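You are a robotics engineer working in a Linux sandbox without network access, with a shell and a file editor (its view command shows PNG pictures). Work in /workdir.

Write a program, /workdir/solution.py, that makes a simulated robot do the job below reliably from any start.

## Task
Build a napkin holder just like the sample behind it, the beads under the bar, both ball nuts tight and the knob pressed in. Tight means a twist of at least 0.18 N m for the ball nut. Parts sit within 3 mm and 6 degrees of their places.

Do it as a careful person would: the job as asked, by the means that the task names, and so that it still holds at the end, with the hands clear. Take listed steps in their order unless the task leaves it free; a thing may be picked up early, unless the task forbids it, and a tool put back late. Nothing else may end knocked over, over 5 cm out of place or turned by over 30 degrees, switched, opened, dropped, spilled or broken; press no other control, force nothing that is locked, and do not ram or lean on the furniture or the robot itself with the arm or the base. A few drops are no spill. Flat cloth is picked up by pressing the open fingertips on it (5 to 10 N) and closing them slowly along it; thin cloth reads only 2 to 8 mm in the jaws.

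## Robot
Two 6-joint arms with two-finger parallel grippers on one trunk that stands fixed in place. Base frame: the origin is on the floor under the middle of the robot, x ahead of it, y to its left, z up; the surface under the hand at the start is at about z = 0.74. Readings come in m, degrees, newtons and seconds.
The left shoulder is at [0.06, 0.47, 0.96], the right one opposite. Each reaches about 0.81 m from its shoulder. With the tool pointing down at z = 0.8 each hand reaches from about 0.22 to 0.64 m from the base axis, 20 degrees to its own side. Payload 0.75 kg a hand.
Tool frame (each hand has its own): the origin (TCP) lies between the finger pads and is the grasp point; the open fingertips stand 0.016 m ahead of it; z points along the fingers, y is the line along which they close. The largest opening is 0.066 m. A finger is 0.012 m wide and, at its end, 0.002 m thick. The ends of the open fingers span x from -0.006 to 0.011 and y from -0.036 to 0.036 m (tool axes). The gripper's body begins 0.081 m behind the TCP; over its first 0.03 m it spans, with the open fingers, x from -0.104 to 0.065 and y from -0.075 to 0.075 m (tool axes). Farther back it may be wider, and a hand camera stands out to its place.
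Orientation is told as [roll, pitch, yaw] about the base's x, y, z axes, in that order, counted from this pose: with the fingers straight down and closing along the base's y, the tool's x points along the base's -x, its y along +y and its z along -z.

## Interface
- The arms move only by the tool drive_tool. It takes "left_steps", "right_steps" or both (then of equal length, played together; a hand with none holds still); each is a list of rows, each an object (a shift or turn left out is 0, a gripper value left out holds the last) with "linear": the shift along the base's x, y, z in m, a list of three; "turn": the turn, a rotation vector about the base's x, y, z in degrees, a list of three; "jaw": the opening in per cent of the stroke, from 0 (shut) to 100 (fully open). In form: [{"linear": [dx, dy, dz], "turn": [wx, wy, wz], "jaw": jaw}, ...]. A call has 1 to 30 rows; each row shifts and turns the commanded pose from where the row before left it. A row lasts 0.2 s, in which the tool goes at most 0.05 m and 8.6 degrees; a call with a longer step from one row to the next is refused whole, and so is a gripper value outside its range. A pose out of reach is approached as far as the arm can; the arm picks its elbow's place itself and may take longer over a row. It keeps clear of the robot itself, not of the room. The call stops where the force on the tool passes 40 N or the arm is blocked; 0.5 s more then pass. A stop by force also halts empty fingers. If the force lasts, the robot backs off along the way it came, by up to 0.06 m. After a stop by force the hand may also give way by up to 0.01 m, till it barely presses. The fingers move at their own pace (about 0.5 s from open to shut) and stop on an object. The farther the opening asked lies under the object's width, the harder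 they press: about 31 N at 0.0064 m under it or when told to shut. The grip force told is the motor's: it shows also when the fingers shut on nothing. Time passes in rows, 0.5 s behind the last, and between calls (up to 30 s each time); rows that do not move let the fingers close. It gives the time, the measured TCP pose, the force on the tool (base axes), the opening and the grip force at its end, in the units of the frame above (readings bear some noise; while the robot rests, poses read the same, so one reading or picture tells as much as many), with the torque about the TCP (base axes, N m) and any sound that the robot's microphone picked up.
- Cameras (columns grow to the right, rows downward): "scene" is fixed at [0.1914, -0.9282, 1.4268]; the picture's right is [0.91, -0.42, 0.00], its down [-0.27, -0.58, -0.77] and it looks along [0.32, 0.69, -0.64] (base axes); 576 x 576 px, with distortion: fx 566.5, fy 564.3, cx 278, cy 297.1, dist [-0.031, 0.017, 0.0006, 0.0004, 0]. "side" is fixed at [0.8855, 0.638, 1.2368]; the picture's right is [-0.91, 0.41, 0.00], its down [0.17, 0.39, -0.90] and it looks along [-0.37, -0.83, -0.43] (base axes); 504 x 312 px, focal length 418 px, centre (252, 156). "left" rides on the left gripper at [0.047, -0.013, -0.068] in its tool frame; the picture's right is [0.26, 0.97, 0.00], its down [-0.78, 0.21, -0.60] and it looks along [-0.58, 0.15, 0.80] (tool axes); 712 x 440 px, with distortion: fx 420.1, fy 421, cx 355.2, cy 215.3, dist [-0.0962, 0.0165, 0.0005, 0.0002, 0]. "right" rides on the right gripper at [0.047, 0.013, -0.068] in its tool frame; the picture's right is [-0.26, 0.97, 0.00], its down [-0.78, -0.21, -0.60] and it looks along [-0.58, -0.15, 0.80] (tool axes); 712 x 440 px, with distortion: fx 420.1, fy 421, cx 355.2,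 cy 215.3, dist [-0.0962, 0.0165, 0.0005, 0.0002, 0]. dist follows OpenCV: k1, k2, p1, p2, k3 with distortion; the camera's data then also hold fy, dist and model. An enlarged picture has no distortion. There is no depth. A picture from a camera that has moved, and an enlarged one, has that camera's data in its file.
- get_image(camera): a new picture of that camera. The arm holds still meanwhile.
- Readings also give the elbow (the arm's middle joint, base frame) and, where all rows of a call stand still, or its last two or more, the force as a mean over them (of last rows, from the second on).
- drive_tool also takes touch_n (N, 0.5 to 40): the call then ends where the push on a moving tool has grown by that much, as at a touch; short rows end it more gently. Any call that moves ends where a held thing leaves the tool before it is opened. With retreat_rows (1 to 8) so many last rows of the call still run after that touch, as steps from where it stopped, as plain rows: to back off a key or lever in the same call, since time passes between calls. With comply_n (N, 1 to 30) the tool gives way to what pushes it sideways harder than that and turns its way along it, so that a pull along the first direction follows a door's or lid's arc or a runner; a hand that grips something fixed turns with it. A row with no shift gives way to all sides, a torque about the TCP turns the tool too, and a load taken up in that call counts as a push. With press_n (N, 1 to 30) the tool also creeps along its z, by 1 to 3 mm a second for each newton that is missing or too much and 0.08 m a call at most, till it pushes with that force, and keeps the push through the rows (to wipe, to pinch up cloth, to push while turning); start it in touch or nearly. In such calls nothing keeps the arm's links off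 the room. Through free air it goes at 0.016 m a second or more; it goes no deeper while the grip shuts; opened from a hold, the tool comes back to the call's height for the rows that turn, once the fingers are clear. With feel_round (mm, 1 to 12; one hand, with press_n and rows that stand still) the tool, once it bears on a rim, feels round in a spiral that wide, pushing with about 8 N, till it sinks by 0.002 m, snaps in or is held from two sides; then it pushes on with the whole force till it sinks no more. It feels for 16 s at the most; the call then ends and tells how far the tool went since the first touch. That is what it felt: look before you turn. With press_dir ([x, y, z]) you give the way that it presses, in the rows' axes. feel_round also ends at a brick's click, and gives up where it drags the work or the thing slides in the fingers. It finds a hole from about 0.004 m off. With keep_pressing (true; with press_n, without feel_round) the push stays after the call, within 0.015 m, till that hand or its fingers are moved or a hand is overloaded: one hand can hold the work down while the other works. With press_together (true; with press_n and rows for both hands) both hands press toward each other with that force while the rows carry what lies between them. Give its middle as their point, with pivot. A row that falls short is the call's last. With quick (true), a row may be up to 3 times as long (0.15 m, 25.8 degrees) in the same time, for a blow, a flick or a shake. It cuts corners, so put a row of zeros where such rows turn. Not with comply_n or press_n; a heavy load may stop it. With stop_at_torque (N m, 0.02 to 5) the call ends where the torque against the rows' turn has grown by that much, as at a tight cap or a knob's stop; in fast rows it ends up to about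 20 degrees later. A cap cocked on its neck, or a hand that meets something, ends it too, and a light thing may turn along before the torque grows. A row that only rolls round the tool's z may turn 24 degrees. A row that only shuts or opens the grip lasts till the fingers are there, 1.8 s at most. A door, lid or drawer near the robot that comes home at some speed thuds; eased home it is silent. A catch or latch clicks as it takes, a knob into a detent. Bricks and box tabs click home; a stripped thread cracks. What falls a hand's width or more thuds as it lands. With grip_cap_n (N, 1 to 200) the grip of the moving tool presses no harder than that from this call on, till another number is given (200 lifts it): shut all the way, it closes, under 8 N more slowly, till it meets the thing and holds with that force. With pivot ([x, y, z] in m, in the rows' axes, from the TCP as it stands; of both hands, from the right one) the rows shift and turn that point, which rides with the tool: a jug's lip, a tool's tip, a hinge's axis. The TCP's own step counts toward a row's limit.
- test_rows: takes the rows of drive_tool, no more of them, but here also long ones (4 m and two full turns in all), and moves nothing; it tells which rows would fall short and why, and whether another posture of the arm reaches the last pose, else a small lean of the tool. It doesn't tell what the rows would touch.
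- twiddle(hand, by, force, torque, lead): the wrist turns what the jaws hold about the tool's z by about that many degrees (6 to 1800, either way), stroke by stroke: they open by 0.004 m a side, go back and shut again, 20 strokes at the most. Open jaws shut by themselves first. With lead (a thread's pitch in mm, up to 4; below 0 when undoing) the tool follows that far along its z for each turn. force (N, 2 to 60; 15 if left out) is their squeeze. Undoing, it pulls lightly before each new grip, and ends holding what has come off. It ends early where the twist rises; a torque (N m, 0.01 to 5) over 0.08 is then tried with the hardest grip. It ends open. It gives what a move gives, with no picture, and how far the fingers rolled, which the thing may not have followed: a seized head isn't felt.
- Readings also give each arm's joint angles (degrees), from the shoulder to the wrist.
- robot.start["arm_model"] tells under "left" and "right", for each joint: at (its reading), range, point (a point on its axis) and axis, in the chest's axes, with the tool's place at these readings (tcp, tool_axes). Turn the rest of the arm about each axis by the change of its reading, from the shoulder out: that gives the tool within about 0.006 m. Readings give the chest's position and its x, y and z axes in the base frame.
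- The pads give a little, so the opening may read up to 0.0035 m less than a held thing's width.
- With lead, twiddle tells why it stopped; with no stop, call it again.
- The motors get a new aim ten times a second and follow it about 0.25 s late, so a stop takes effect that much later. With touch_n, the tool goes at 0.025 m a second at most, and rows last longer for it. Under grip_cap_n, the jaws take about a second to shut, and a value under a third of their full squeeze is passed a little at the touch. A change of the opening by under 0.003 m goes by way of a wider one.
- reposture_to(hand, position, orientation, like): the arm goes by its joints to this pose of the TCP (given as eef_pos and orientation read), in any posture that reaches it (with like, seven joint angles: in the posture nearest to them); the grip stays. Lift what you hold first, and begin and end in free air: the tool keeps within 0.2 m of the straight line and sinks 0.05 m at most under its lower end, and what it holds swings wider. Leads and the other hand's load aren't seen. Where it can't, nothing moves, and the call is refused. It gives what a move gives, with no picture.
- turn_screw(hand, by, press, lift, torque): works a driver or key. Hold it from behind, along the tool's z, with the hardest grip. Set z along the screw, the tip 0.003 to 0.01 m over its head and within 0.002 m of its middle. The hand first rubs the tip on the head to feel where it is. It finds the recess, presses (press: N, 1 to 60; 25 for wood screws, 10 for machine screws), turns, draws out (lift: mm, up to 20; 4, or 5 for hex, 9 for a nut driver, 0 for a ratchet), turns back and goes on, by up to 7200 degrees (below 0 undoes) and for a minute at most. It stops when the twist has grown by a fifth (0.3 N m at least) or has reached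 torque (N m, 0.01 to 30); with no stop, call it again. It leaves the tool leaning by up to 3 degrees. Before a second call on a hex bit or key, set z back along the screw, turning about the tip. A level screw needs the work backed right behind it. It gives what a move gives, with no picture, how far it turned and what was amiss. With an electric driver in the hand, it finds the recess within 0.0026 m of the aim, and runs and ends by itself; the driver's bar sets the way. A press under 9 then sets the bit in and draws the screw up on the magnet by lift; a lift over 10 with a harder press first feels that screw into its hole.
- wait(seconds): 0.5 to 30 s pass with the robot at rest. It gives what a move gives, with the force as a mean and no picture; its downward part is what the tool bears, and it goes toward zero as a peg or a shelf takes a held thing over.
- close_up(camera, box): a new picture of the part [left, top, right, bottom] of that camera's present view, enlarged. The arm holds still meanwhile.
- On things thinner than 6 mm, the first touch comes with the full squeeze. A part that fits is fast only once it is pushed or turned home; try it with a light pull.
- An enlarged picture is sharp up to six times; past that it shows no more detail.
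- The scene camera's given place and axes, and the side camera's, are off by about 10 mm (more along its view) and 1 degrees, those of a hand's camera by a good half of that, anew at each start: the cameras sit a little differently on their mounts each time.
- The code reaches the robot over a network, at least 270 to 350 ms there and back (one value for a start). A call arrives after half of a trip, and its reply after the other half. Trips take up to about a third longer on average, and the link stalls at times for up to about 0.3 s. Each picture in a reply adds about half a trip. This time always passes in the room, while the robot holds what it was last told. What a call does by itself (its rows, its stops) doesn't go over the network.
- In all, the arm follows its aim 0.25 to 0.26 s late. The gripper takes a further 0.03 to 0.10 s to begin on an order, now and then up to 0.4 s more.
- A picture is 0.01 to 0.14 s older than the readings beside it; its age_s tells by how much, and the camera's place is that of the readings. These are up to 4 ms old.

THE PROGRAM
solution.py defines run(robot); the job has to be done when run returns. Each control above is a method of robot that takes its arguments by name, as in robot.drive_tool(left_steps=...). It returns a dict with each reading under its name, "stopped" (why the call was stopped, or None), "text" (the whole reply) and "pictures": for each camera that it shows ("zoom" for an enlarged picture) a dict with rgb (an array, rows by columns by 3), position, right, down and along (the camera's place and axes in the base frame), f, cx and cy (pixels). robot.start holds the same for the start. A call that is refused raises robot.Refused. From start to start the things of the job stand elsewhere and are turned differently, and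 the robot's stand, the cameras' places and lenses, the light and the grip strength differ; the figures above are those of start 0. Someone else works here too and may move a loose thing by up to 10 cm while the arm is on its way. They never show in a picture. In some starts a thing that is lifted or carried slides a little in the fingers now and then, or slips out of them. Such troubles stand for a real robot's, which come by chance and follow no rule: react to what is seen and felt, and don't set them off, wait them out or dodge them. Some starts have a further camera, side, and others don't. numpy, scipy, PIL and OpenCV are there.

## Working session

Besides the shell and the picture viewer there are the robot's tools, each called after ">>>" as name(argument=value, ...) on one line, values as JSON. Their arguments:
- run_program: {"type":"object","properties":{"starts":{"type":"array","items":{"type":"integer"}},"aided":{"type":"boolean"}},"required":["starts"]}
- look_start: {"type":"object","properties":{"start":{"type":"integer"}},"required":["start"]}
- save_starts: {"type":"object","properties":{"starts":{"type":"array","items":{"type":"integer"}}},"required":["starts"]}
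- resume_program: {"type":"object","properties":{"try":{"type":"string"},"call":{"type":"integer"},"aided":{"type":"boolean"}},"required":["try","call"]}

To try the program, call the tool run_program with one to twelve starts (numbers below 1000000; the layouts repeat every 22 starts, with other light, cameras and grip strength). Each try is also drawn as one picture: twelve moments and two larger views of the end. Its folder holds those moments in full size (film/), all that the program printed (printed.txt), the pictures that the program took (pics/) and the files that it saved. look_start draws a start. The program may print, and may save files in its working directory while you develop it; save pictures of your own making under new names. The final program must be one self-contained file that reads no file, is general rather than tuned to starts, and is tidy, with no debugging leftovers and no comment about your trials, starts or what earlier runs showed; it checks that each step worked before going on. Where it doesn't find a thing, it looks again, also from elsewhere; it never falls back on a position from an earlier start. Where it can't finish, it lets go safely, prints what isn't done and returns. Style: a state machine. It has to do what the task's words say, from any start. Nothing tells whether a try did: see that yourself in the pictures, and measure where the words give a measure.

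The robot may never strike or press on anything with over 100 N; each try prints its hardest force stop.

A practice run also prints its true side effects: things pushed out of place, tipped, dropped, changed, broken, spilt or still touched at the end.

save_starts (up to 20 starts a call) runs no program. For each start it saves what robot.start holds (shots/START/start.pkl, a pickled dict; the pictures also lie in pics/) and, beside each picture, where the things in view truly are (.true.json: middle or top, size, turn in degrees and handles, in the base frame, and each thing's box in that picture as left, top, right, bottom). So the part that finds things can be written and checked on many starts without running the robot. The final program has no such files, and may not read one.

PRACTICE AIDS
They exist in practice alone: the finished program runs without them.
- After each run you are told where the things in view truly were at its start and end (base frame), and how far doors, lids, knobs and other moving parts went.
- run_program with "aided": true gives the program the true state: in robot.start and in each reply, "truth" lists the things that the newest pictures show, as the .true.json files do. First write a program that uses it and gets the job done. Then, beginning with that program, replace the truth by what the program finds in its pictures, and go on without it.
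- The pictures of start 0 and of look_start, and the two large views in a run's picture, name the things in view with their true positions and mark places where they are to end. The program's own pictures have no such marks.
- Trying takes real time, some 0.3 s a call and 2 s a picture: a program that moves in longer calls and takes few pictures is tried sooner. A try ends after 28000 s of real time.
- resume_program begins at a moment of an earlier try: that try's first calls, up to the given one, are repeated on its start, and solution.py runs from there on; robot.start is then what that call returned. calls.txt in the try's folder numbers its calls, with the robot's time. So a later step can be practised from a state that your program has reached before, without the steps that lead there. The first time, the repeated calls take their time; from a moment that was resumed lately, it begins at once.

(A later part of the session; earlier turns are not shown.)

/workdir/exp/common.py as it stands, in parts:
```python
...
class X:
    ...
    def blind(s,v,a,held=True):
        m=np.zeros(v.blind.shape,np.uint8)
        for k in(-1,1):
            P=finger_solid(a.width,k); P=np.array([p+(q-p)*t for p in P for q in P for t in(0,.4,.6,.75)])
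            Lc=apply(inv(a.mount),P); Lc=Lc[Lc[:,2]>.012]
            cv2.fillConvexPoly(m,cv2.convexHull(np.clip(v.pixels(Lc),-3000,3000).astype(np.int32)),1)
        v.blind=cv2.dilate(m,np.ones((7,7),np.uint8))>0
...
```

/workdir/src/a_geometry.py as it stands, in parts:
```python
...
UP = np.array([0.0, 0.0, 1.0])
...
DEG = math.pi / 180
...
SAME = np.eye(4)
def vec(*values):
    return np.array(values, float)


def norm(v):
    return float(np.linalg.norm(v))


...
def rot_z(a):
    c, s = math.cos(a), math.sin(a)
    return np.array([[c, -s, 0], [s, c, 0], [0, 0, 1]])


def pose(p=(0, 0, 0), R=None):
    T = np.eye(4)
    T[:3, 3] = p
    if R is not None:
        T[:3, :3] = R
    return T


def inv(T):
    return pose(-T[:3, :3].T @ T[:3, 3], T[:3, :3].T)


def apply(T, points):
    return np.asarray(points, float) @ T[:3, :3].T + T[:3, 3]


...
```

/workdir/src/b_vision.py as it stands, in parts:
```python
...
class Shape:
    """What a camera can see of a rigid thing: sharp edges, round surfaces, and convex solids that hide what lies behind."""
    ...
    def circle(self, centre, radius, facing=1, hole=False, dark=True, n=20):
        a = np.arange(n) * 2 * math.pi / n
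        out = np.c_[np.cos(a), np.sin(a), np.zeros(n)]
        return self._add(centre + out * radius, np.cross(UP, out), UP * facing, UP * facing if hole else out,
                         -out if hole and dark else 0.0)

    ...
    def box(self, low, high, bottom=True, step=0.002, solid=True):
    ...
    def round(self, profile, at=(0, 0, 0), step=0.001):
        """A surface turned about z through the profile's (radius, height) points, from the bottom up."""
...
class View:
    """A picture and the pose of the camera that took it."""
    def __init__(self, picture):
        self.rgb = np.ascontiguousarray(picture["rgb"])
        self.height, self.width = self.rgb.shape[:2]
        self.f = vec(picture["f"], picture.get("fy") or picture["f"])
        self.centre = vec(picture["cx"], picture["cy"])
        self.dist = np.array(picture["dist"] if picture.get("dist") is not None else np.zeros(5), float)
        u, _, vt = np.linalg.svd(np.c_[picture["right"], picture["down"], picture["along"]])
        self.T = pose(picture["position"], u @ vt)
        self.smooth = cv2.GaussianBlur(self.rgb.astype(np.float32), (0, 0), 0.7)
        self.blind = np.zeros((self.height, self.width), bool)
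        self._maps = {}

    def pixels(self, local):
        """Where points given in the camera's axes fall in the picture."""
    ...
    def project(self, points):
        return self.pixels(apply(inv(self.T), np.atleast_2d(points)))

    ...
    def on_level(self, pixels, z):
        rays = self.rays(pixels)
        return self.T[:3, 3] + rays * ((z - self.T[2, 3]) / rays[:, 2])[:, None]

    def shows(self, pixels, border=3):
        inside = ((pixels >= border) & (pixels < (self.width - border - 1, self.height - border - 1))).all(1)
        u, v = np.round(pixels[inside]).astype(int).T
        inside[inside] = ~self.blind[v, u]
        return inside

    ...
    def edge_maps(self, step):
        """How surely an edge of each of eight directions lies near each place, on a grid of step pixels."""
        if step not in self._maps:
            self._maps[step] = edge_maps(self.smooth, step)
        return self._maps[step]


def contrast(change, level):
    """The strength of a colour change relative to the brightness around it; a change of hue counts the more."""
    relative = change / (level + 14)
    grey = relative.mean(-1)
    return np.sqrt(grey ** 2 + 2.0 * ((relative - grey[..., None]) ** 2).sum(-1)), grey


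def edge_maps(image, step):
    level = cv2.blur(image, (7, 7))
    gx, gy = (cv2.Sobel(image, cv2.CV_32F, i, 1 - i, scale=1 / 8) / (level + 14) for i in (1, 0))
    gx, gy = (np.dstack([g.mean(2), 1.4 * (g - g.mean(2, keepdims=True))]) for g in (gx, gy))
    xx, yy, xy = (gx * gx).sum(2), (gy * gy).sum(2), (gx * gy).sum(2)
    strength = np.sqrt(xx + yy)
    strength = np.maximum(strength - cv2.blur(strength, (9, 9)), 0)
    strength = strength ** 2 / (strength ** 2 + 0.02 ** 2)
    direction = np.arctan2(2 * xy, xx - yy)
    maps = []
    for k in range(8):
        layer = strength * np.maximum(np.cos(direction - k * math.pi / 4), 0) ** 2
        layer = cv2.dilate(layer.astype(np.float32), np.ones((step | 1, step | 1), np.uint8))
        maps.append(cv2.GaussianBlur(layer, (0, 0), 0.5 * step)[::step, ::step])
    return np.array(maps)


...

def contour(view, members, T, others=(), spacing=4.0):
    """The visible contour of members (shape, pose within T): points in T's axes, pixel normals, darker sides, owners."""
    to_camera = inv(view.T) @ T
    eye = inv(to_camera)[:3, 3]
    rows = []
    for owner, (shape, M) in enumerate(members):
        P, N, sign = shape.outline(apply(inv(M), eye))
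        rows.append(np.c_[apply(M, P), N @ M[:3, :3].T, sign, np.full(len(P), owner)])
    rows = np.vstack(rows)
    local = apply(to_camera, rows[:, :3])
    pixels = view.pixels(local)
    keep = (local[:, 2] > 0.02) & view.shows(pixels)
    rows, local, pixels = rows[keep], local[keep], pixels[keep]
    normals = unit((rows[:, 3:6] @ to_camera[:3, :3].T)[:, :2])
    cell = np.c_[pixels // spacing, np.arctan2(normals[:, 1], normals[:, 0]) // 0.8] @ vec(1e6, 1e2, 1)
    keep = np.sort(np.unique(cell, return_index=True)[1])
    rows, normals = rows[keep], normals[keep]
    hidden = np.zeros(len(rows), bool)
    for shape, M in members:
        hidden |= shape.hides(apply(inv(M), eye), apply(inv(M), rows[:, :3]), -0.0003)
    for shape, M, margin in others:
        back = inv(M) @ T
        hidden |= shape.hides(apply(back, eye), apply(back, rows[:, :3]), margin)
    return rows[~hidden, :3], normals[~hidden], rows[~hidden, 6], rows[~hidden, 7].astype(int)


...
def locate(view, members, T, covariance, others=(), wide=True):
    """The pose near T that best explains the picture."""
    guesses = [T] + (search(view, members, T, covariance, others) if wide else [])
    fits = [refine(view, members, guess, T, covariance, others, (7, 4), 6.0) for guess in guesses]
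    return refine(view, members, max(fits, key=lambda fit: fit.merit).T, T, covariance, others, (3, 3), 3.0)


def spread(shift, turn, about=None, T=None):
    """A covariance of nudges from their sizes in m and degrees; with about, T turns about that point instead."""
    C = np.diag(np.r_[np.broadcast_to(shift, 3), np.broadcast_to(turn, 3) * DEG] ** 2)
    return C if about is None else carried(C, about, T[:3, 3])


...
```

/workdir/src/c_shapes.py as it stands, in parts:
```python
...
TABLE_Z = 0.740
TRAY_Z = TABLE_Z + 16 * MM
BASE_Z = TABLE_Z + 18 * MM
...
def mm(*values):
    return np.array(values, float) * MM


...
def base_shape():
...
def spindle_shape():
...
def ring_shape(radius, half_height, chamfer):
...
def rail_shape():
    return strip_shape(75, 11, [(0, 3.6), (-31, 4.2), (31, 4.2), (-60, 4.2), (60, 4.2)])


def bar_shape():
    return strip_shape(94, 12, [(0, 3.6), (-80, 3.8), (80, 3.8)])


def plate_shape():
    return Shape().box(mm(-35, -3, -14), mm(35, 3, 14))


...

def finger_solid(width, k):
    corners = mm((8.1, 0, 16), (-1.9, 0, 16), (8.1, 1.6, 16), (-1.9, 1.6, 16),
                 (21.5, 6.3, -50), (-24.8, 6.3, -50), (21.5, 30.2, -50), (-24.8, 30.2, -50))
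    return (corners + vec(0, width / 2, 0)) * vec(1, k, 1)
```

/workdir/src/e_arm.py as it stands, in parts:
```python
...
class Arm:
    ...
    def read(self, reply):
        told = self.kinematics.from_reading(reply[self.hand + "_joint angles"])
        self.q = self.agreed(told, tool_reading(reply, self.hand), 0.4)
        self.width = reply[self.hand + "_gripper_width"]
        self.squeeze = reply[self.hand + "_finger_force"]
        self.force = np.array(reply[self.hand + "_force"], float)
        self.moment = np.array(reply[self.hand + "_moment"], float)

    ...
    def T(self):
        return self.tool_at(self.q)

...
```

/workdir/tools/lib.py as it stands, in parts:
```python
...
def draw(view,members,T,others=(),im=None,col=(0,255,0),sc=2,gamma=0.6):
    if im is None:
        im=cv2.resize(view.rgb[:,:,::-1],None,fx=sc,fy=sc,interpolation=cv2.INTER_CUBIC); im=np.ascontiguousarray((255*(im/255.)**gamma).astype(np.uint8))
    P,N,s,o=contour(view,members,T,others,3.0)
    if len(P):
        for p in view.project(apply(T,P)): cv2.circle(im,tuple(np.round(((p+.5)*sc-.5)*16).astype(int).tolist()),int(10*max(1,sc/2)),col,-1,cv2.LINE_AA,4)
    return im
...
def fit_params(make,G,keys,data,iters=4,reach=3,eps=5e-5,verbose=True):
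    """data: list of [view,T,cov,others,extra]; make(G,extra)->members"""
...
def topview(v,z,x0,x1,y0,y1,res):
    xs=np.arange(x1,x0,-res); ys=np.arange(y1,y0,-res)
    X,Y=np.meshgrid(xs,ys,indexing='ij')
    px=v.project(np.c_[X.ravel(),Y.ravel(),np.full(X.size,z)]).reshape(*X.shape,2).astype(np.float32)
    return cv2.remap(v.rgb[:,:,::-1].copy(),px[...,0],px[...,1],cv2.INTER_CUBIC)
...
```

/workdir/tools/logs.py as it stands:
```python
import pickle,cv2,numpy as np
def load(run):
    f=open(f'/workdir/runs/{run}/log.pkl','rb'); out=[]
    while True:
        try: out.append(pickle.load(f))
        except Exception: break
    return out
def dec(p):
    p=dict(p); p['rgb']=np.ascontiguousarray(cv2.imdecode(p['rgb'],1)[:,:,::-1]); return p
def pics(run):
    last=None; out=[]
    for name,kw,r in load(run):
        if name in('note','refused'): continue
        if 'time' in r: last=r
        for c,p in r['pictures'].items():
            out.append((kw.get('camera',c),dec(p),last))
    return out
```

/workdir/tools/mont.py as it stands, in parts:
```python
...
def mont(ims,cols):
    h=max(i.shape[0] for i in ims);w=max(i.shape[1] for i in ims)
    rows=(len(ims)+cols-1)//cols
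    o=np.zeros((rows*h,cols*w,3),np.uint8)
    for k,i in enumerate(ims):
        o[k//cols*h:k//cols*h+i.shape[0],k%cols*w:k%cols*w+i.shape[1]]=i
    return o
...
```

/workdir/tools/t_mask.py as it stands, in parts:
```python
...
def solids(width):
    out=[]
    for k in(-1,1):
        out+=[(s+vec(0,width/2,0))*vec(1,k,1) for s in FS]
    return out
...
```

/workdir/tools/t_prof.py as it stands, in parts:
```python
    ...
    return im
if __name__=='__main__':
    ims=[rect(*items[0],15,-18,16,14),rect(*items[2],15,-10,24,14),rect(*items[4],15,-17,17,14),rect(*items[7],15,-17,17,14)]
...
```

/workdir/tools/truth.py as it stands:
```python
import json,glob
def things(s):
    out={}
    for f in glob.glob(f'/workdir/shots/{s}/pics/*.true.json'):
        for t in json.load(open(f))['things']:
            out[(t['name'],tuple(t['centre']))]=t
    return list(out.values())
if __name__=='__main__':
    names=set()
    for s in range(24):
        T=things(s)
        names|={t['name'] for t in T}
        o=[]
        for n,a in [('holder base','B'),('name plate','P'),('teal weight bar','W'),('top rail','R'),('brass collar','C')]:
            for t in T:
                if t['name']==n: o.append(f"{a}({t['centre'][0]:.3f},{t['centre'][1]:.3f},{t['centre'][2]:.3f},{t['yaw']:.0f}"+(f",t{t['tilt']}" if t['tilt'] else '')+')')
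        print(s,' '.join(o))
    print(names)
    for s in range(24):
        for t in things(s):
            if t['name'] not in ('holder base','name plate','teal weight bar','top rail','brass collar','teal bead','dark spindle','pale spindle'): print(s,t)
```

```bash
cd /workdir/tools; cat > t_all.py <<'E'
from lib import *
import glob
def parked(s):
    run=f'014_start{s}' if os.path.exists(f'/workdir/runs/014_start{s}') else f'013_start{s}'
    return run,[p for c,p,r in pics(run) if c=='scene' and p['rgb'].shape[0]==576 and p.get('dist') is not None][-1]
if __name__=='__main__':
  for g in range(2):
    ims=[]
    for s in range(g*11,g*11+11):
        run,p=parked(s); v=View(p)
        im=topview(v,.75,.15,1.0,-.8,.55,.0026); cv2.putText(im,str(s),(5,25),0,.8,(0,255,255),2); ims.append(im)
        print(s,v.T[:3,3],v.f,v.T[:3,2], 'mm/px %.2f'%(norm(v.T[:3,3]-vec(.5,-.15,.75))/v.f[0]*1e3))
    cv2.imwrite(f'/workdir/view/all{g}.png',mont(ims,3))
E
python3 t_all.py
```

```text
0 [ 0.191 -0.928  1.427] [566.5 564.3] [ 0.321  0.694 -0.644] mm/px 1.90
1 [ 0.598 -0.428  1.751] [497.3 495.5] [-0.139  0.318 -0.938] mm/px 2.10
2 [ 0.567 -0.58   1.786] [524.3 522.3] [-0.028  0.35  -0.936] mm/px 2.14
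3 [0.877 0.29  2.11 ] [723.4 720.7] [-0.246 -0.307 -0.92 ] mm/px 2.04
4 [ 0.318 -0.329  1.866] [492.3 490.4] [ 0.099  0.114 -0.989] mm/px 2.33
5 [ 0.44  -0.099  1.817] [503.7 501.8] [ 0.047 -0.017 -0.999] mm/px 2.12
6 [0.718 0.012 1.775] [587.3 585.1] [-0.289 -0.062 -0.955] mm/px 1.81
7 [ 0.288 -0.251  2.19 ] [697.7 695.1] [ 0.173  0.093 -0.981] mm/px 2.09
8 [ 0.742 -0.291  1.738] [578.1 575.9] [-0.106  0.316 -0.943] mm/px 1.78
9 [ 0.813 -0.355  1.792] [528.6 526.6] [-0.263  0.284 -0.922] mm/px 2.09
10 [ 0.491 -0.315  1.813] [525.1 523.2] [-0.017  0.095 -0.995] mm/px 2.05
11 [ 0.754 -0.203  1.793] [484.5 482.6] [-0.237  0.128 -0.963] mm/px 2.22
12 [ 0.574 -0.387  2.161] [718.6 715.9] [ 0.015  0.189 -0.982] mm/px 1.99
13 [0.246 0.006 1.774] [567.9 565.8] [ 0.26  -0.091 -0.961] mm/px 1.88
14 [ 0.313 -0.301  2.166] [660.7 658.2] [ 0.084  0.143 -0.986] mm/px 2.17
15 [0.834 0.071 2.114] [764.1 761.2] [-0.225 -0.075 -0.971] mm/px 1.86
16 [ 0.72  -0.501  1.79 ] [533.2 531.2] [-0.255  0.358 -0.898] mm/px 2.10
17 [ 0.566 -0.31   1.795] [505.1 503.2] [-0.011  0.222 -0.975] mm/px 2.10
18 [ 0.763 -0.336  1.772] [473.2 471.4] [-0.279  0.236 -0.931] mm/px 2.26
19 [ 0.55  -0.127  1.841] [494.5 492.6] [ 0.03  -0.031 -0.999] mm/px 2.21
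20 [ 0.461 -0.576  2.158] [748.3 745.5] [ 0.026  0.241 -0.97 ] mm/px 1.97
21 [ 0.663 -0.232  1.839] [543.7 541.7] [-0.231  0.027 -0.972] mm/px 2.03
```

View /workdir/view/all0.png

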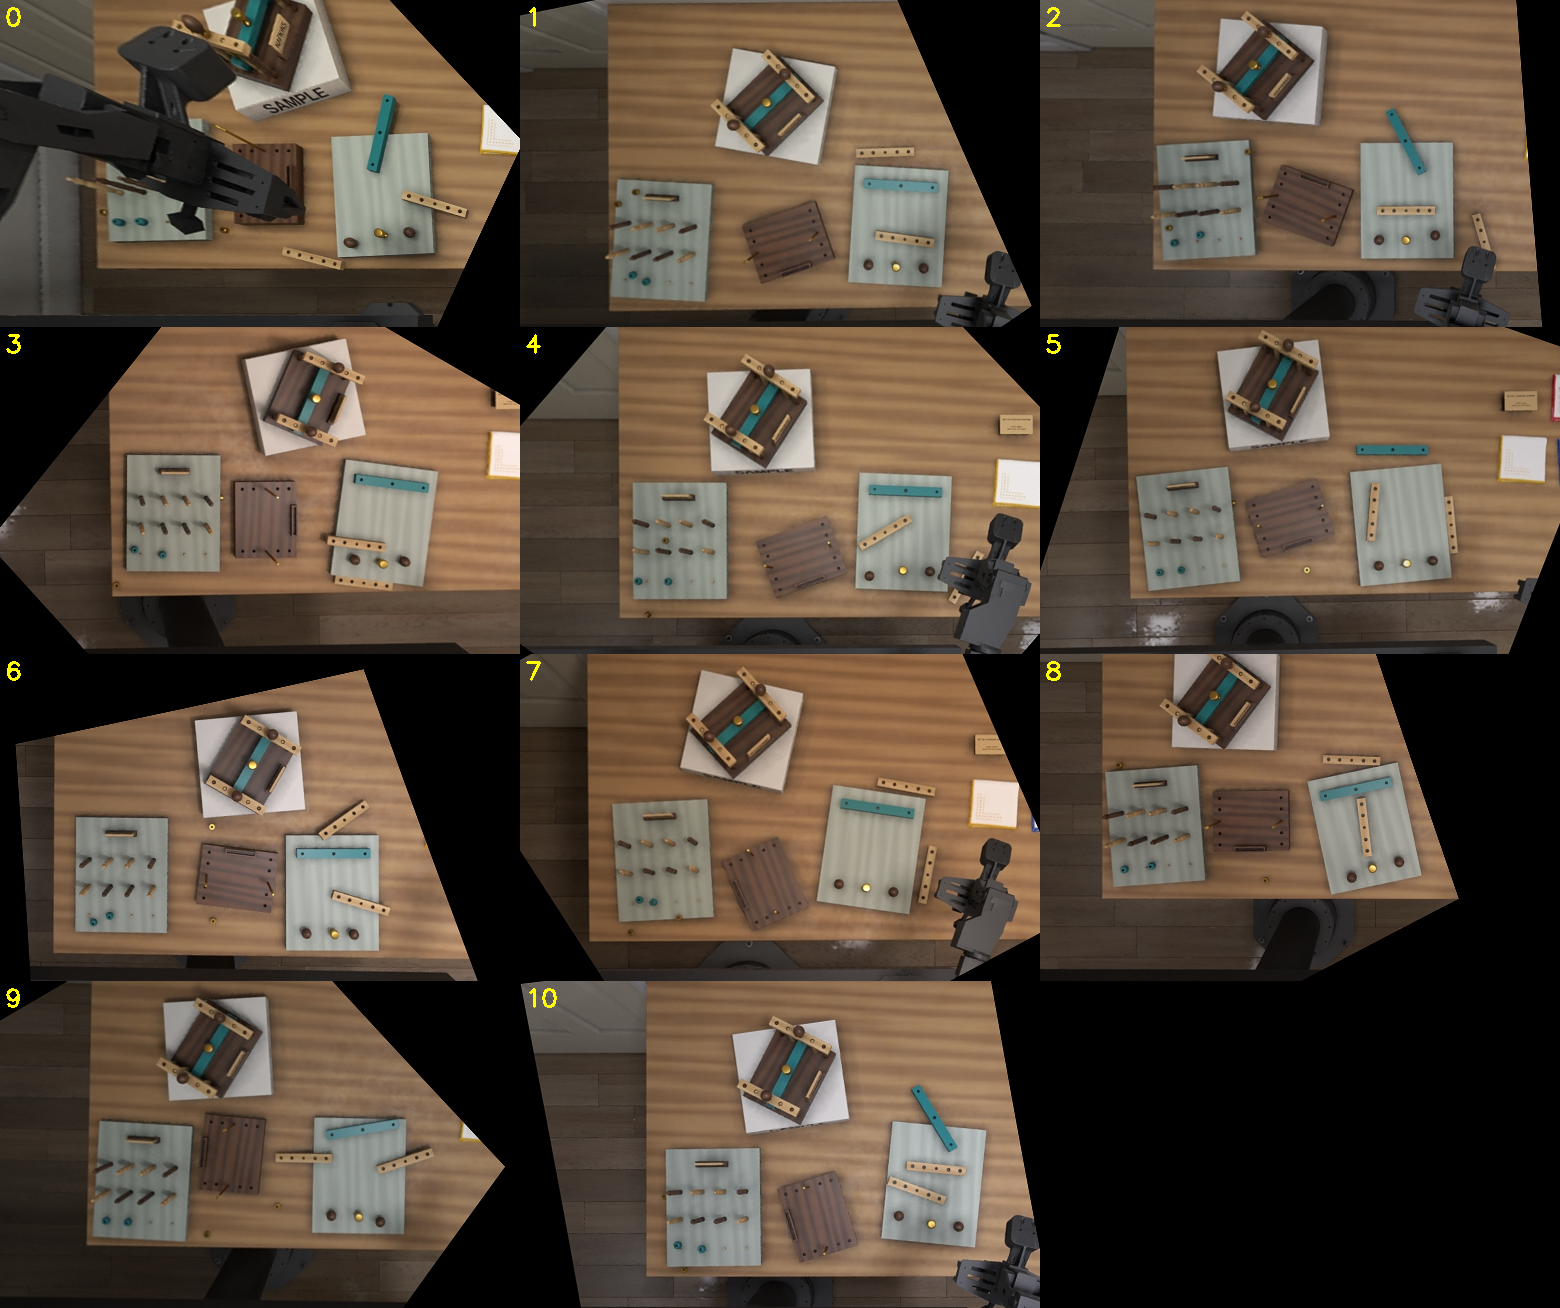

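View /workdir/view/all1.png

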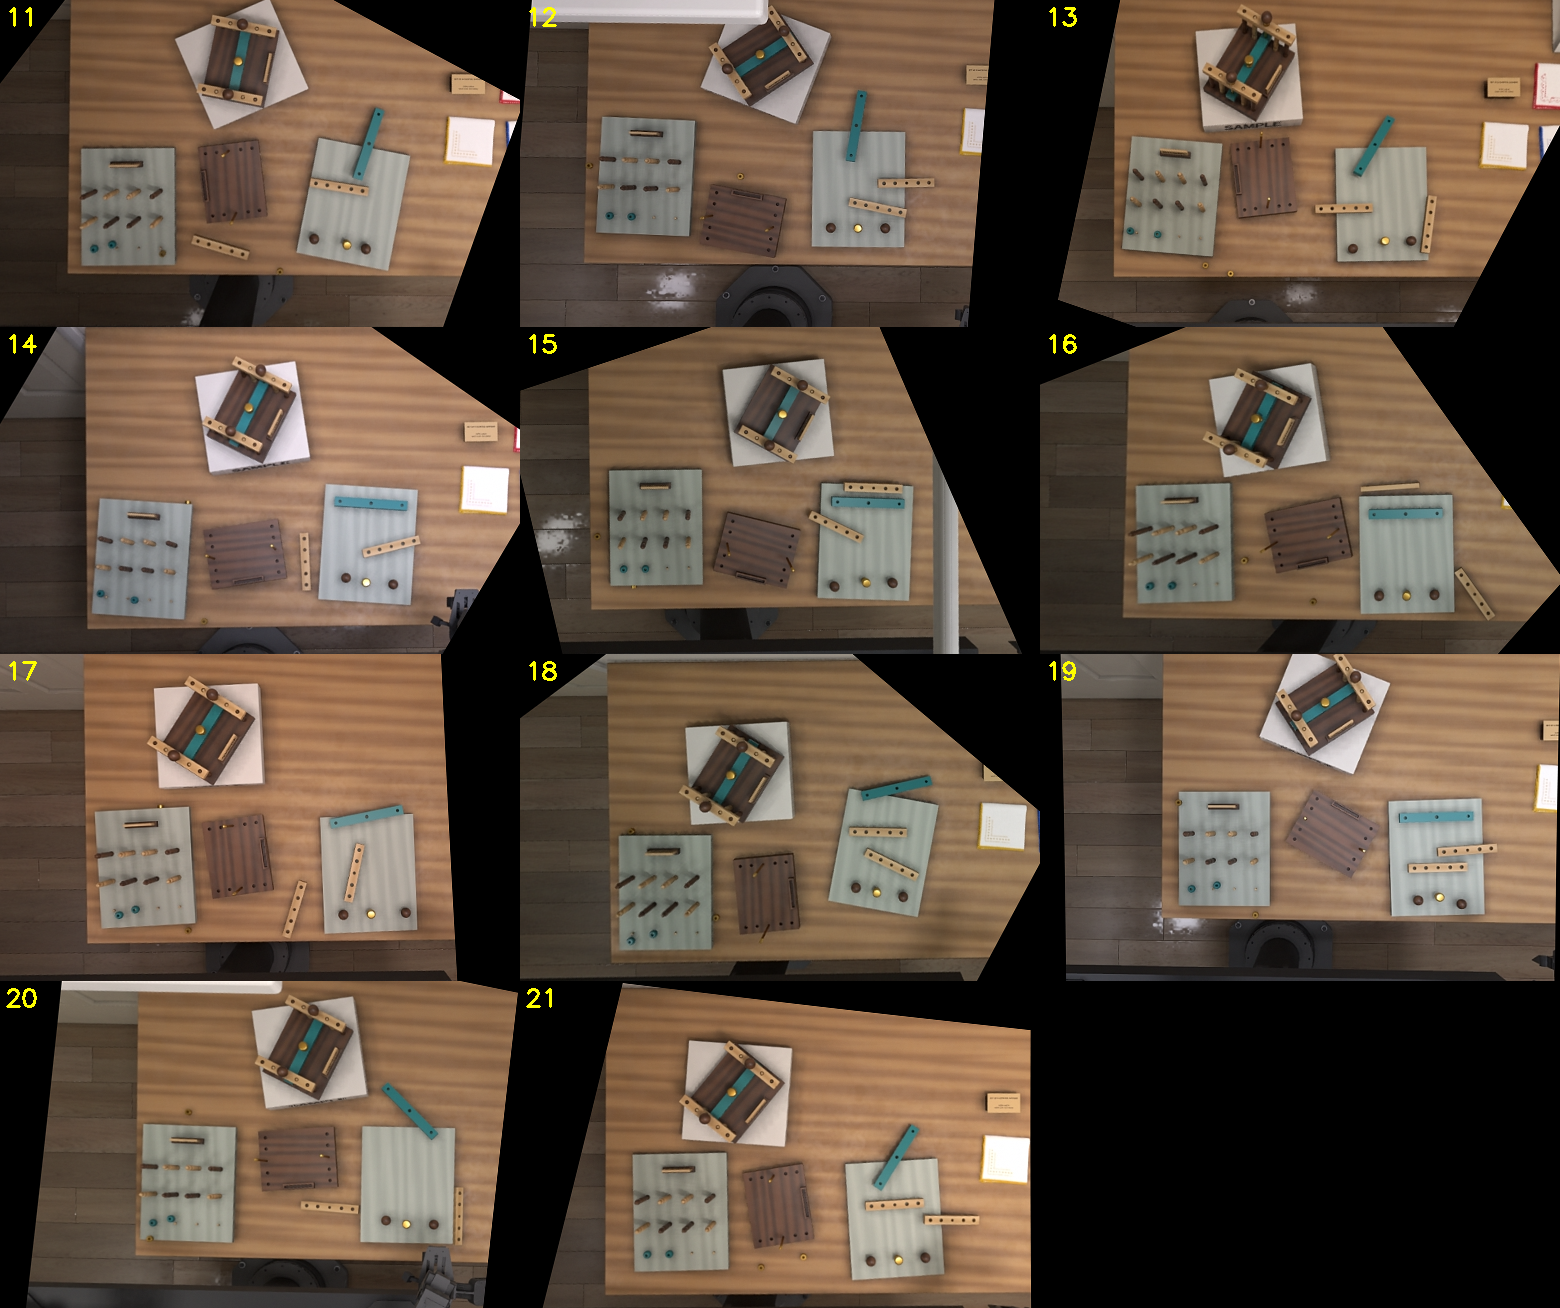

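```bash
cd /workdir; cat >> src/b_vision.py <<'E'


def overhead(views, low, high, grain):
    """Pictures from one eye, the later over the earlier, redrawn as one that looks straight down between two corners."""
    eye, level = views[0].T[:3, 3], (low[2] + high[2]) / 2
    rows, columns = np.ceil((high - low)[:2] / grain / 8).astype(int)
    x, y = np.meshgrid(*(high[i] - (np.arange(n) * 8 + 3.5) * grain for i, n in enumerate((rows, columns))), indexing="ij")
    rgb, seen = np.zeros((rows * 8, columns * 8, 3), np.uint8), np.zeros((rows * 8, columns * 8), bool)
    for view in views:
        grid = view.project(np.c_[x.ravel(), y.ravel(), np.full(x.size, level)]).reshape(rows, columns, 2)
        grid = cv2.resize(np.clip(grid, -9999, 9999).astype(np.float32), None, fx=8, fy=8, interpolation=cv2.INTER_LINEAR)
        clear = np.pad(~view.blind[2:-2, 2:-2], 2).astype(np.uint8)
        clear = cv2.remap(clear, grid, None, cv2.INTER_NEAREST) > 0
        cover = clear | ~seen
        rgb[cover] = cv2.remap(view.rgb, grid, None, cv2.INTER_LINEAR, borderMode=cv2.BORDER_REPLICATE)[cover]
        seen |= clear
    flat = View({"rgb": rgb, "f": (eye[2] - level) / grain, "cx": (high[1] - eye[1]) / grain, "cy": (high[0] - eye[0]) / grain,
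                 "position": eye, "right": (0, -1, 0), "down": (-1, 0, 0), "along": -UP})
    flat.blind = ~seen
    return flat
E
cd tools; cat > t_o.py <<'E'
from lib import *
def scene(s):
    run=f'014_start{s}' if os.path.exists(f'/workdir/runs/014_start{s}') else f'013_start{s}'
    L=load(run); full=None; zs=[]
    for name,kw,r in L:
        if name=='get_image' and kw['camera']=='scene': full=View(dec(r['pictures']['scene']))
        if name=='close_up': zs.append(View(dec(r['pictures']['zoom'])))
    return run,full,zs,L[0][2]
if __name__=='__main__':
    ims=[]
    for s in (15,13):
        run,full,zs,st=scene(s); t=time.time()
        print(zs[0].T,zs[0].f,zs[0].centre,full.T)
        v=overhead([full]+zs,vec(.18,-.74,.75),vec(1.0,.48,.75),.001); print(time.time()-t,v.rgb.shape)
        ims.append(v.rgb[:,:,::-1])
    cv2.imwrite('/workdir/view/p.png',mont(ims,1))
E
python3 t_o.py
```

```text
[[-0.318  0.921 -0.225  0.834]
 [ 0.948  0.309 -0.075  0.071]
 [-0.    -0.238 -0.971  2.114]
 [ 0.     0.     0.     1.   ]] [2261.7 2261.7] [829.7 745.7] [[-0.318  0.921 -0.225  0.834]
 [ 0.948  0.309 -0.075  0.071]
 [-0.    -0.238 -0.971  2.114]
 [ 0.     0.     0.     1.   ]]
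0.363659143447876 (824, 1224, 3)
[[-0.332 -0.907  0.26   0.246]
 [-0.943  0.319 -0.091  0.006]
 [ 0.    -0.275 -0.961  1.774]
 [ 0.     0.     0.     1.   ]] [1683.8 1683.8] [-314.7  363.7] [[-0.332 -0.907  0.26   0.246]
 [-0.943  0.319 -0.091  0.006]
 [ 0.    -0.275 -0.961  1.774]
 [ 0.     0.     0.     1.   ]]
0.3004307746887207 (824, 1224, 3)
```

View /workdir/view/p.png

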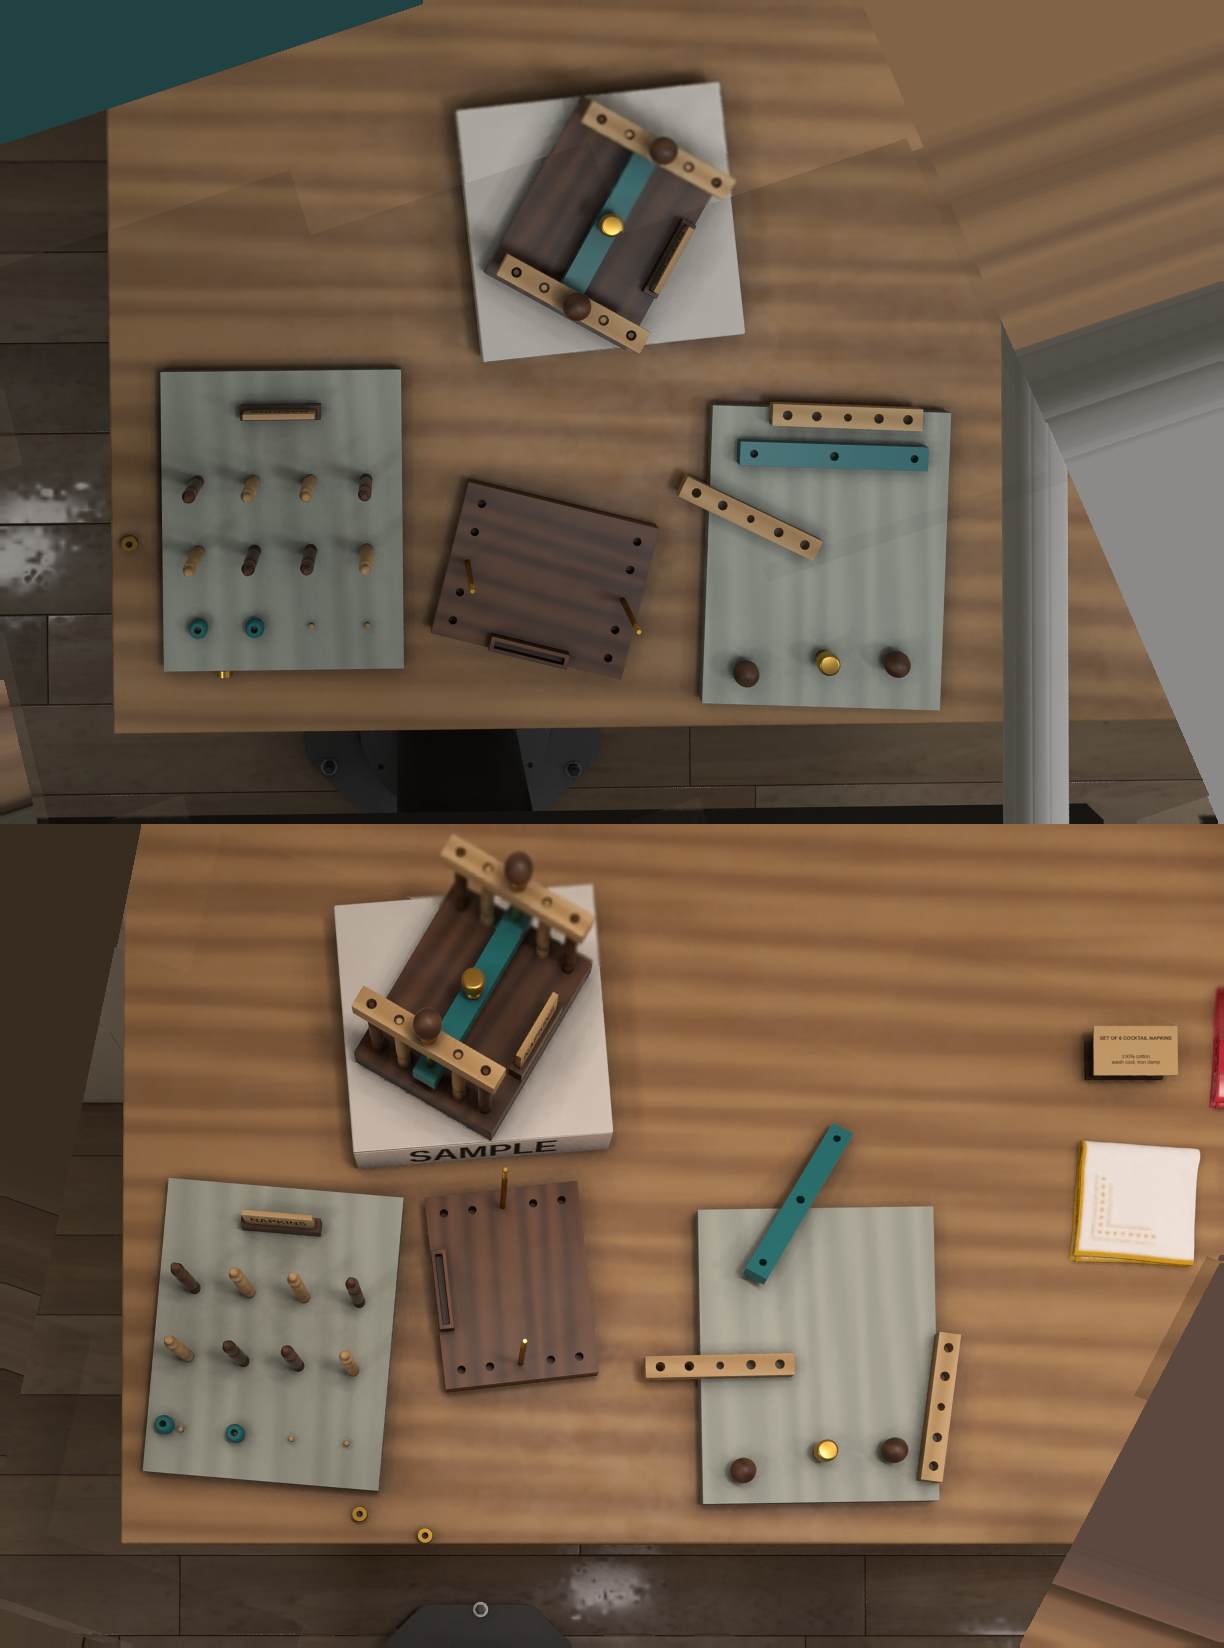

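```bash
cd /workdir/tools; cat > t_col.py <<'E'
from lib import *
from t_o import scene
from truth import things
SH={'teal bead':ring_shape(9.5,6,3),'brass collar':ring_shape(8,4,.7),'top rail':rail_shape(),'teal weight bar':bar_shape(),'dark spindle':spindle_shape(),'pale spindle':spindle_shape(),'name plate':plate_shape()}
def inside(v,sh,T):
    m=np.zeros(v.blind.shape,np.uint8)
    for s in sh.solids[:1] if len(sh.solids)<3 else sh.solids: cv2.fillConvexPoly(m,cv2.convexHull(np.round(v.project(apply(T,s))).astype(np.int32)),1)
    return cv2.erode(m,np.ones((3,3),np.uint8))>0
def feat(c,ref):
    l=np.log((c+4)/(ref+4)); return np.stack([l.mean(-1),l[...,0]-l[...,1],l[...,1]-l[...,2]],-1)
D={}
for s in (3,11,12,13,14,15,16,17,18,19,20,21):
    run,full,zs,st=scene(s); v=overhead([full]+zs,vec(.18,-.74,.75),vec(1.0,.48,.75),.001)
    ref=np.median(v.smooth[100:750,100:1100][~v.blind[100:750,100:1100]],0); F=feat(v.smooth,ref); print(s,ref)
    tr=things(s); b=[t for t in tr if t['name']=='holder base'][0]; B=pose((*b['centre'][:2],BASE_Z),rot_z(b['yaw']*DEG))
    f=locate(v,[(base_shape(),SAME)],B,spread((.015,.015,.006),(.5,.5,1))); C=f.T@inv(B)
    D.setdefault('base',[]).append(F[inside(v,base_shape(),f.T)][::20])
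    sp=np.mean([t['centre'] for t in tr if 'spindle' in t['name']],0); u=v.project(apply(C,vec(sp[0]-.07,sp[1],TRAY_Z)))[0].astype(int)
    D.setdefault('tray',[]).append(F[u[1]-10:u[1]+10,u[0]-90:u[0]+90].reshape(-1,3))
    tb=F[100:750,100:1100].reshape(-1,3)[::37]; D.setdefault('table',[]).append(tb[(np.abs(tb[:,1])<.12)&(np.abs(tb[:,0])<.4)])
    for t in tr:
        if t['name'] in SH and not t['tilt']:
            T=C@pose(t['centre'],rot_z(t['yaw']*DEG)); f=locate(v,[(SH[t['name']],SAME)],T,spread((.004,.004,.001),(.5,.5,1)))
            x=F[inside(v,SH[t['name']],f.T)]
            if len(x): D.setdefault(t['name'],[]).append(x); D.setdefault('sup '+t['name'],[]).append(f.support)
for k,x in D.items():
    if k.startswith('sup'): print(k,np.sort(x).round(2)[[0,1,2,len(x)//2,-1]]); continue
    med=np.array([np.median(a,0) for a in x]); al=np.vstack(x)
    print('%-16s'%k,'medians min',med.min(0).round(2),'max',med.max(0).round(2),' pixels 10%',np.percentile(al,10,0).round(2),'90%',np.percentile(al,90,0).round(2))
E
python3 t_col.py
```

```text
3 [143.26  111.099  82.426]
11 [110.85   88.613  67.247]
12 [113.405  89.783  68.654]
13 [140.681 106.017  73.716]
14 [125.492 102.14   83.259]
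15 [110.349  91.146  68.747]
16 [105.685  87.088  64.007]
17 [137.96  104.881  77.576]
18 [120.997  98.825  71.836]
19 [145.837 119.23   94.756]
20 [135.219 104.223  74.842]
21 [153.359 119.341  87.123]
base             medians min [-0.44 -0.02 -0.18] max [-0.11  0.08 -0.13]  pixels 10% [-0.54 -0.03 -0.2 ] 90% [-0.13  0.09 -0.1 ]
tray             medians min [ 0.07 -0.25 -0.23] max [ 0.34 -0.2  -0.19]  pixels 10% [ 0.07 -0.25 -0.23] 90% [ 0.36 -0.21 -0.19]
table            medians min [-0.03  0.02 -0.  ] max [0.01 0.07 0.03]  pixels 10% [-0.28 -0.   -0.1 ] 90% [0.15 0.08 0.06]
teal bead        medians min [-0.62 -1.14 -0.32] max [-0.07 -0.79 -0.27]  pixels 10% [-0.88 -1.17 -0.32] 90% [-0.08 -0.67 -0.25]
sup teal bead [0.72 0.74 0.76 0.8  0.84]
teal weight bar  medians min [-0.02 -0.74 -0.32] max [ 0.08 -0.59 -0.28]  pixels 10% [-0.13 -0.77 -0.32] 90% [ 0.12 -0.56 -0.28]
sup teal weight bar [0.88 0.92 0.96 0.98 1.  ]
name plate       medians min [-0.89 -0.04 -0.11] max [0.28 0.04 0.06]  pixels 10% [-0.89 -0.05 -0.11] 90% [0.27 0.04 0.08]
sup name plate [0.8  0.8  0.84 0.88 0.92]
dark spindle     medians min [-1.02 -0.06 -0.14] max [-0.44  0.12 -0.01]  pixels 10% [-1.02 -0.09 -0.15] 90% [-0.5   0.14 -0.  ]
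sup dark spindle [0.7  0.75 0.75 0.82 0.94]
pale spindle     medians min [-0.48 -0.03  0.02] max [0.24 0.05 0.12]  pixels 10% [-0.42 -0.03  0.  ] 90% [0.15 0.05 0.12]
sup pale spindle [0.73 0.74 0.74 0.79 0.85]
top rail         medians min [ 0.09 -0.04 -0.01] max [0.36 0.04 0.07]  pixels 10% [-0.39 -0.05 -0.03] 90% [0.39 0.04 0.06]
sup top rail [0.73 0.88 0.9  0.98 1.  ]
brass collar     medians min [-0.77  0.03  0.46] max [0.04 0.08 0.61]  pixels 10% [-1.03  0.03  0.36] 90% [-0.04  0.2   0.74]
sup brass collar [0.78 0.81 0.9  0.95 1.  ]
```

```bash
cd /workdir; python3 - <<'E'
import re
p='src/b_vision.py'; s=open(p).read()
# bounding-sphere shortcut and tints
s=s.replace('''        self._maps = {}

    def pixels''','''        self._maps, self._hues = {}, None

    def pixels''')
s=s.replace('''            self._maps[step] = edge_maps(self.smooth, step)
        return self._maps[step]
''','''            self._maps[step] = edge_maps(self.smooth, step)
        return self._maps[step]

    def hues(self):
        """For each pixel the logarithms of its brightness over the picture's, of red over green and of green over blue."""
        if self._hues is None:
            red, green, blue = np.log(self.smooth + 4).transpose(2, 0, 1)
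            light = (red + green + blue) / 3
            self._hues = np.dstack([light - np.median(light[::5, ::5][~self.blind[::5, ::5]]), red - green, green - blue])
        return self._hues

    def tinted(self, tint):
        """Which pixels have hues between the tint's lower and upper bounds."""
        return (cv2.inRange(self.hues(), *tint) > 0) & ~self.blind

    def covered(self, solids, T):
        """Which pixels these convex solids cover."""
        mask = np.zeros(self.blind.shape, np.uint8)
        for corners in solids:
            local = apply(inv(self.T) @ T, corners)
            if local[:, 2].min() < 0.05:
                local = np.vstack([(local + share * (local[:, None] - local)).reshape(-1, 3) for share in (0, 0.25, 0.5)])
            local = local[local[:, 2] > 0.008]
            if len(local):
                cv2.fillConvexPoly(mask, cv2.convexHull(np.clip(self.pixels(local), -9999, 9999).round().astype(np.int32)), 1)
        return mask > 0
''')
s=s.replace('''def contour(view, members, T, others=(), spacing=4.0):''','''def contour(view, members, T, others=(), spacing=4.0, whole=False):''')
s=s.replace('''    keep = (local[:, 2] > 0.02) & view.shows(pixels)
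''','''    keep = (local[:, 2] > 0.02) & (whole or view.shows(pixels))
''')
s+='''

def sweep(view, members, poses, gate, most, step=2, block=128):
    """Slide the members, in each of the poses, over an overhead view; the best places as (score, pixel, index of the pose)."""
    gate = gate[::step, ::step]
    score, which = np.zeros(gate.shape, np.float32), np.zeros(gate.shape, int)
    border, maps = 130, None
    for top, left in itertools.product(range(0, gate.shape[0], block), range(0, gate.shape[1], block)):
        v, u = np.nonzero(gate[top:top + block, left:left + block])
        if not len(v):
            continue
        if maps is None:
            maps = np.pad((view.edge_maps(step) * 255).astype(np.uint8), ((0, 0), (border, border), (border, border)))
        v0, v1, u0, u1 = top + v.min(), top + v.max() + 1, left + u.min(), left + u.max() + 1
        middle = vec(u0 + u1, v0 + v1) * step / 2
        for index, T in enumerate(poses):
            T = pose(view.on_level(middle, T[2, 3])[0], T[:3, :3])
            points, normals, _, _ = contour(view, members, T, (), 1.5 * step, whole=True)
            pick = np.linspace(0, len(points) - 1, min(len(points), 140)).astype(int)
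            cells = np.clip(np.round((view.project(apply(T, points[pick])) - middle) / step), -border, border).astype(int) + border
            layers = np.round(np.arctan2(normals[pick, 1], normals[pick, 0]) / (math.pi / 8)).astype(int) % 8
            total = np.zeros((v1 - v0, u1 - u0), np.uint16)
            for layer, (du, dv) in zip(layers, cells):
                total += maps[layer, v0 + dv:v1 + dv, u0 + du:u1 + du]
            total = total / (255.0 * len(pick))
            better = total > score[v0:v1, u0:u1]
            score[v0:v1, u0:u1][better], which[v0:v1, u0:u1][better] = total[better], index
    score *= gate
    found = []
    while len(found) < most and score.max() > 0.15:
        v, u = np.unravel_index(score.argmax(), score.shape)
        found.append((float(score[v, u]), vec(u, v) * step, which[v, u]))
        cv2.circle(score, (int(u), int(v)), 5, 0, -1)
    return found
'''
open(p,'w').write(s)
p='src/c_shapes.py'; s=open(p).read()
i=s.index('def finger_solid(')
s=s[:i]+'''def finger_solids(width):
    tip = mm((8.1, 0, 16), (-1.9, 0, 16), (8.1, 1.6, 16), (-1.9, 1.6, 16),
             (17.5, 4.4, -30), (-18, 4.4, -30), (17.5, 21.5, -30), (-18, 21.5, -30))
    root = mm((17.5, 4.4, -30), (-18, 4.4, -30), (17.5, 24, -28), (-18, 24, -28), (24, 12, -34),
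              (26, 12, -60), (26, 36, -60), (24, 33, -34), (-24, 5, -60), (-24, 36, -60))
    return [(corners + vec(0, width / 2, 0)) * vec(1, k, 1) for k in (-1, 1) for corners in (tip, root)]
'''
open(p,'w').write(s)
E
cd tools; cat > t_pl.py <<'E'
from lib import *
from t_o import scene
WHITE=((0.15,-.1,-.15),(2,.17,.22))
def plinth(G,ex=None): return [(Shape().box((-G['a'],-G['b'],0),(G['a'],G['b'],G['h']),bottom=False,step=.004),SAME)]
G=dict(a=.123,b=.123,h=.04); data=[]; ims=[]
for s in (3,11,13,14,15,16,17,18,21):
    run,full,zs,st=scene(s); v=overhead([full],vec(.18,-.74,.75),vec(1.1,.55,.75),.003); t=time.time()
    gate=cv2.blur(v.tinted(WHITE).astype(np.float32),(70,70))>.2
    poses=[pose((0,0,TABLE_Z),rot_z(a*DEG)) for a in range(-45,45,3)]
    f=sweep(v,plinth(G),poses,gate,3); print(s,[(round(a,2),b,c) for a,b,c in f],time.time()-t)
    T=poses[f[0][2]]; T=pose(v.on_level(f[0][1],TABLE_Z)[0],T[:3,:3]); v=overhead([full]+zs,vec(.5,-.4,.75),vec(1.1,.4,.75),.001)
    fit=locate(v,plinth(G),T,spread((.005,.005,.003),(.5,.5,2))); data.append([v,fit.T,spread((.005,.005,.001),(.3,.3,2)),(),None]); print(fit.support,np.median(v.hues()[v.covered(plinth(G)[0][0].solids,fit.T)&v.tinted(WHITE)],0))
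G=fit_params(plinth,G,['a','b','h'],data,6,5)
for d in data[:6]:
    im=draw(d[0],plinth(G),d[1],sc=1,gamma=1); u=d[0].project(d[1][:3,3])[0].astype(int); ims.append(cv2.resize(np.pad(im,((200,200),(200,200),(0,0)))[u[1]:u[1]+400,u[0]:u[0]+400],None,fx=1.3,fy=1.3))
cv2.imwrite('/workdir/view/p.png',mont(ims,3))
E
python3 t_pl.py
```

```text
3 [(0.66, array([146., 200.]), np.int64(15)), (0.65, array([146., 184.]), np.int64(15)), (0.62, array([324., 210.]), np.int64(13))] 0.13124299049377441
0.6468745424700695 [0.249 0.025 0.097]
11 [(0.68, array([212.,  88.]), np.int64(23)), (0.65, array([114., 218.]), np.int64(15)), (0.62, array([114., 204.]), np.int64(15))] 0.15243935585021973
0.7189983142835458 [0.61  0.075 0.033]
13 [(0.71, array([182., 104.]), np.int64(17)), (0.54, array([108., 236.]), np.int64(15)), (0.53, array([108., 216.]), np.int64(15))] 0.14176082611083984
0.817461342069432 [0.541 0.087 0.078]
14 [(0.65, array([222., 114.]), np.int64(18)), (0.62, array([316., 234.]), np.int64(14)), (0.62, array([126., 246.]), np.int64(14))] 0.15439176559448242
0.6611434344621185 [ 0.522  0.044 -0.04 ]
15 [(0.65, array([222., 106.]), np.int64(17)), (0.61, array([310., 230.]), np.int64(15)), (0.61, array([292., 230.]), np.int64(15))] 0.1501636505126953
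0.735241974520429 [0.541 0.028 0.041]
16 [(0.72, array([320., 240.]), np.int64(15)), (0.62, array([132., 212.]), np.int64(15)), (0.61, array([132., 228.]), np.int64(15))] 0.15363216400146484
0.0 [ 0.25  -0.05   0.054]
17 [(0.64, array([132., 228.]), np.int64(16)), (0.6, array([130., 212.]), np.int64(16)), (0.59, array([182., 106.]), np.int64(16))] 0.13915514945983887
0.5211006146637803 [0.187 0.046 0.079]
18 [(0.69, array([194., 136.]), np.int64(16)), (0.58, array([128., 248.]), np.int64(15)), (0.55, array([128., 232.]), np.int64(15))] 0.1616506576538086
0.7278235017362421 [0.552 0.012 0.053]
21 [(0.66, array([140., 240.]), np.int64(15)), (0.65, array([140., 224.]), np.int64(15)), (0.62, array([192., 130.]), np.int64(14))] 0.12799572944641113
0.0007949153698826131 [0.264 0.02  0.101]
sup 0.537 a=123.13 b=123.26 h=39.32
sup 0.574 a=123.28 b=123.76 h=38.21
```

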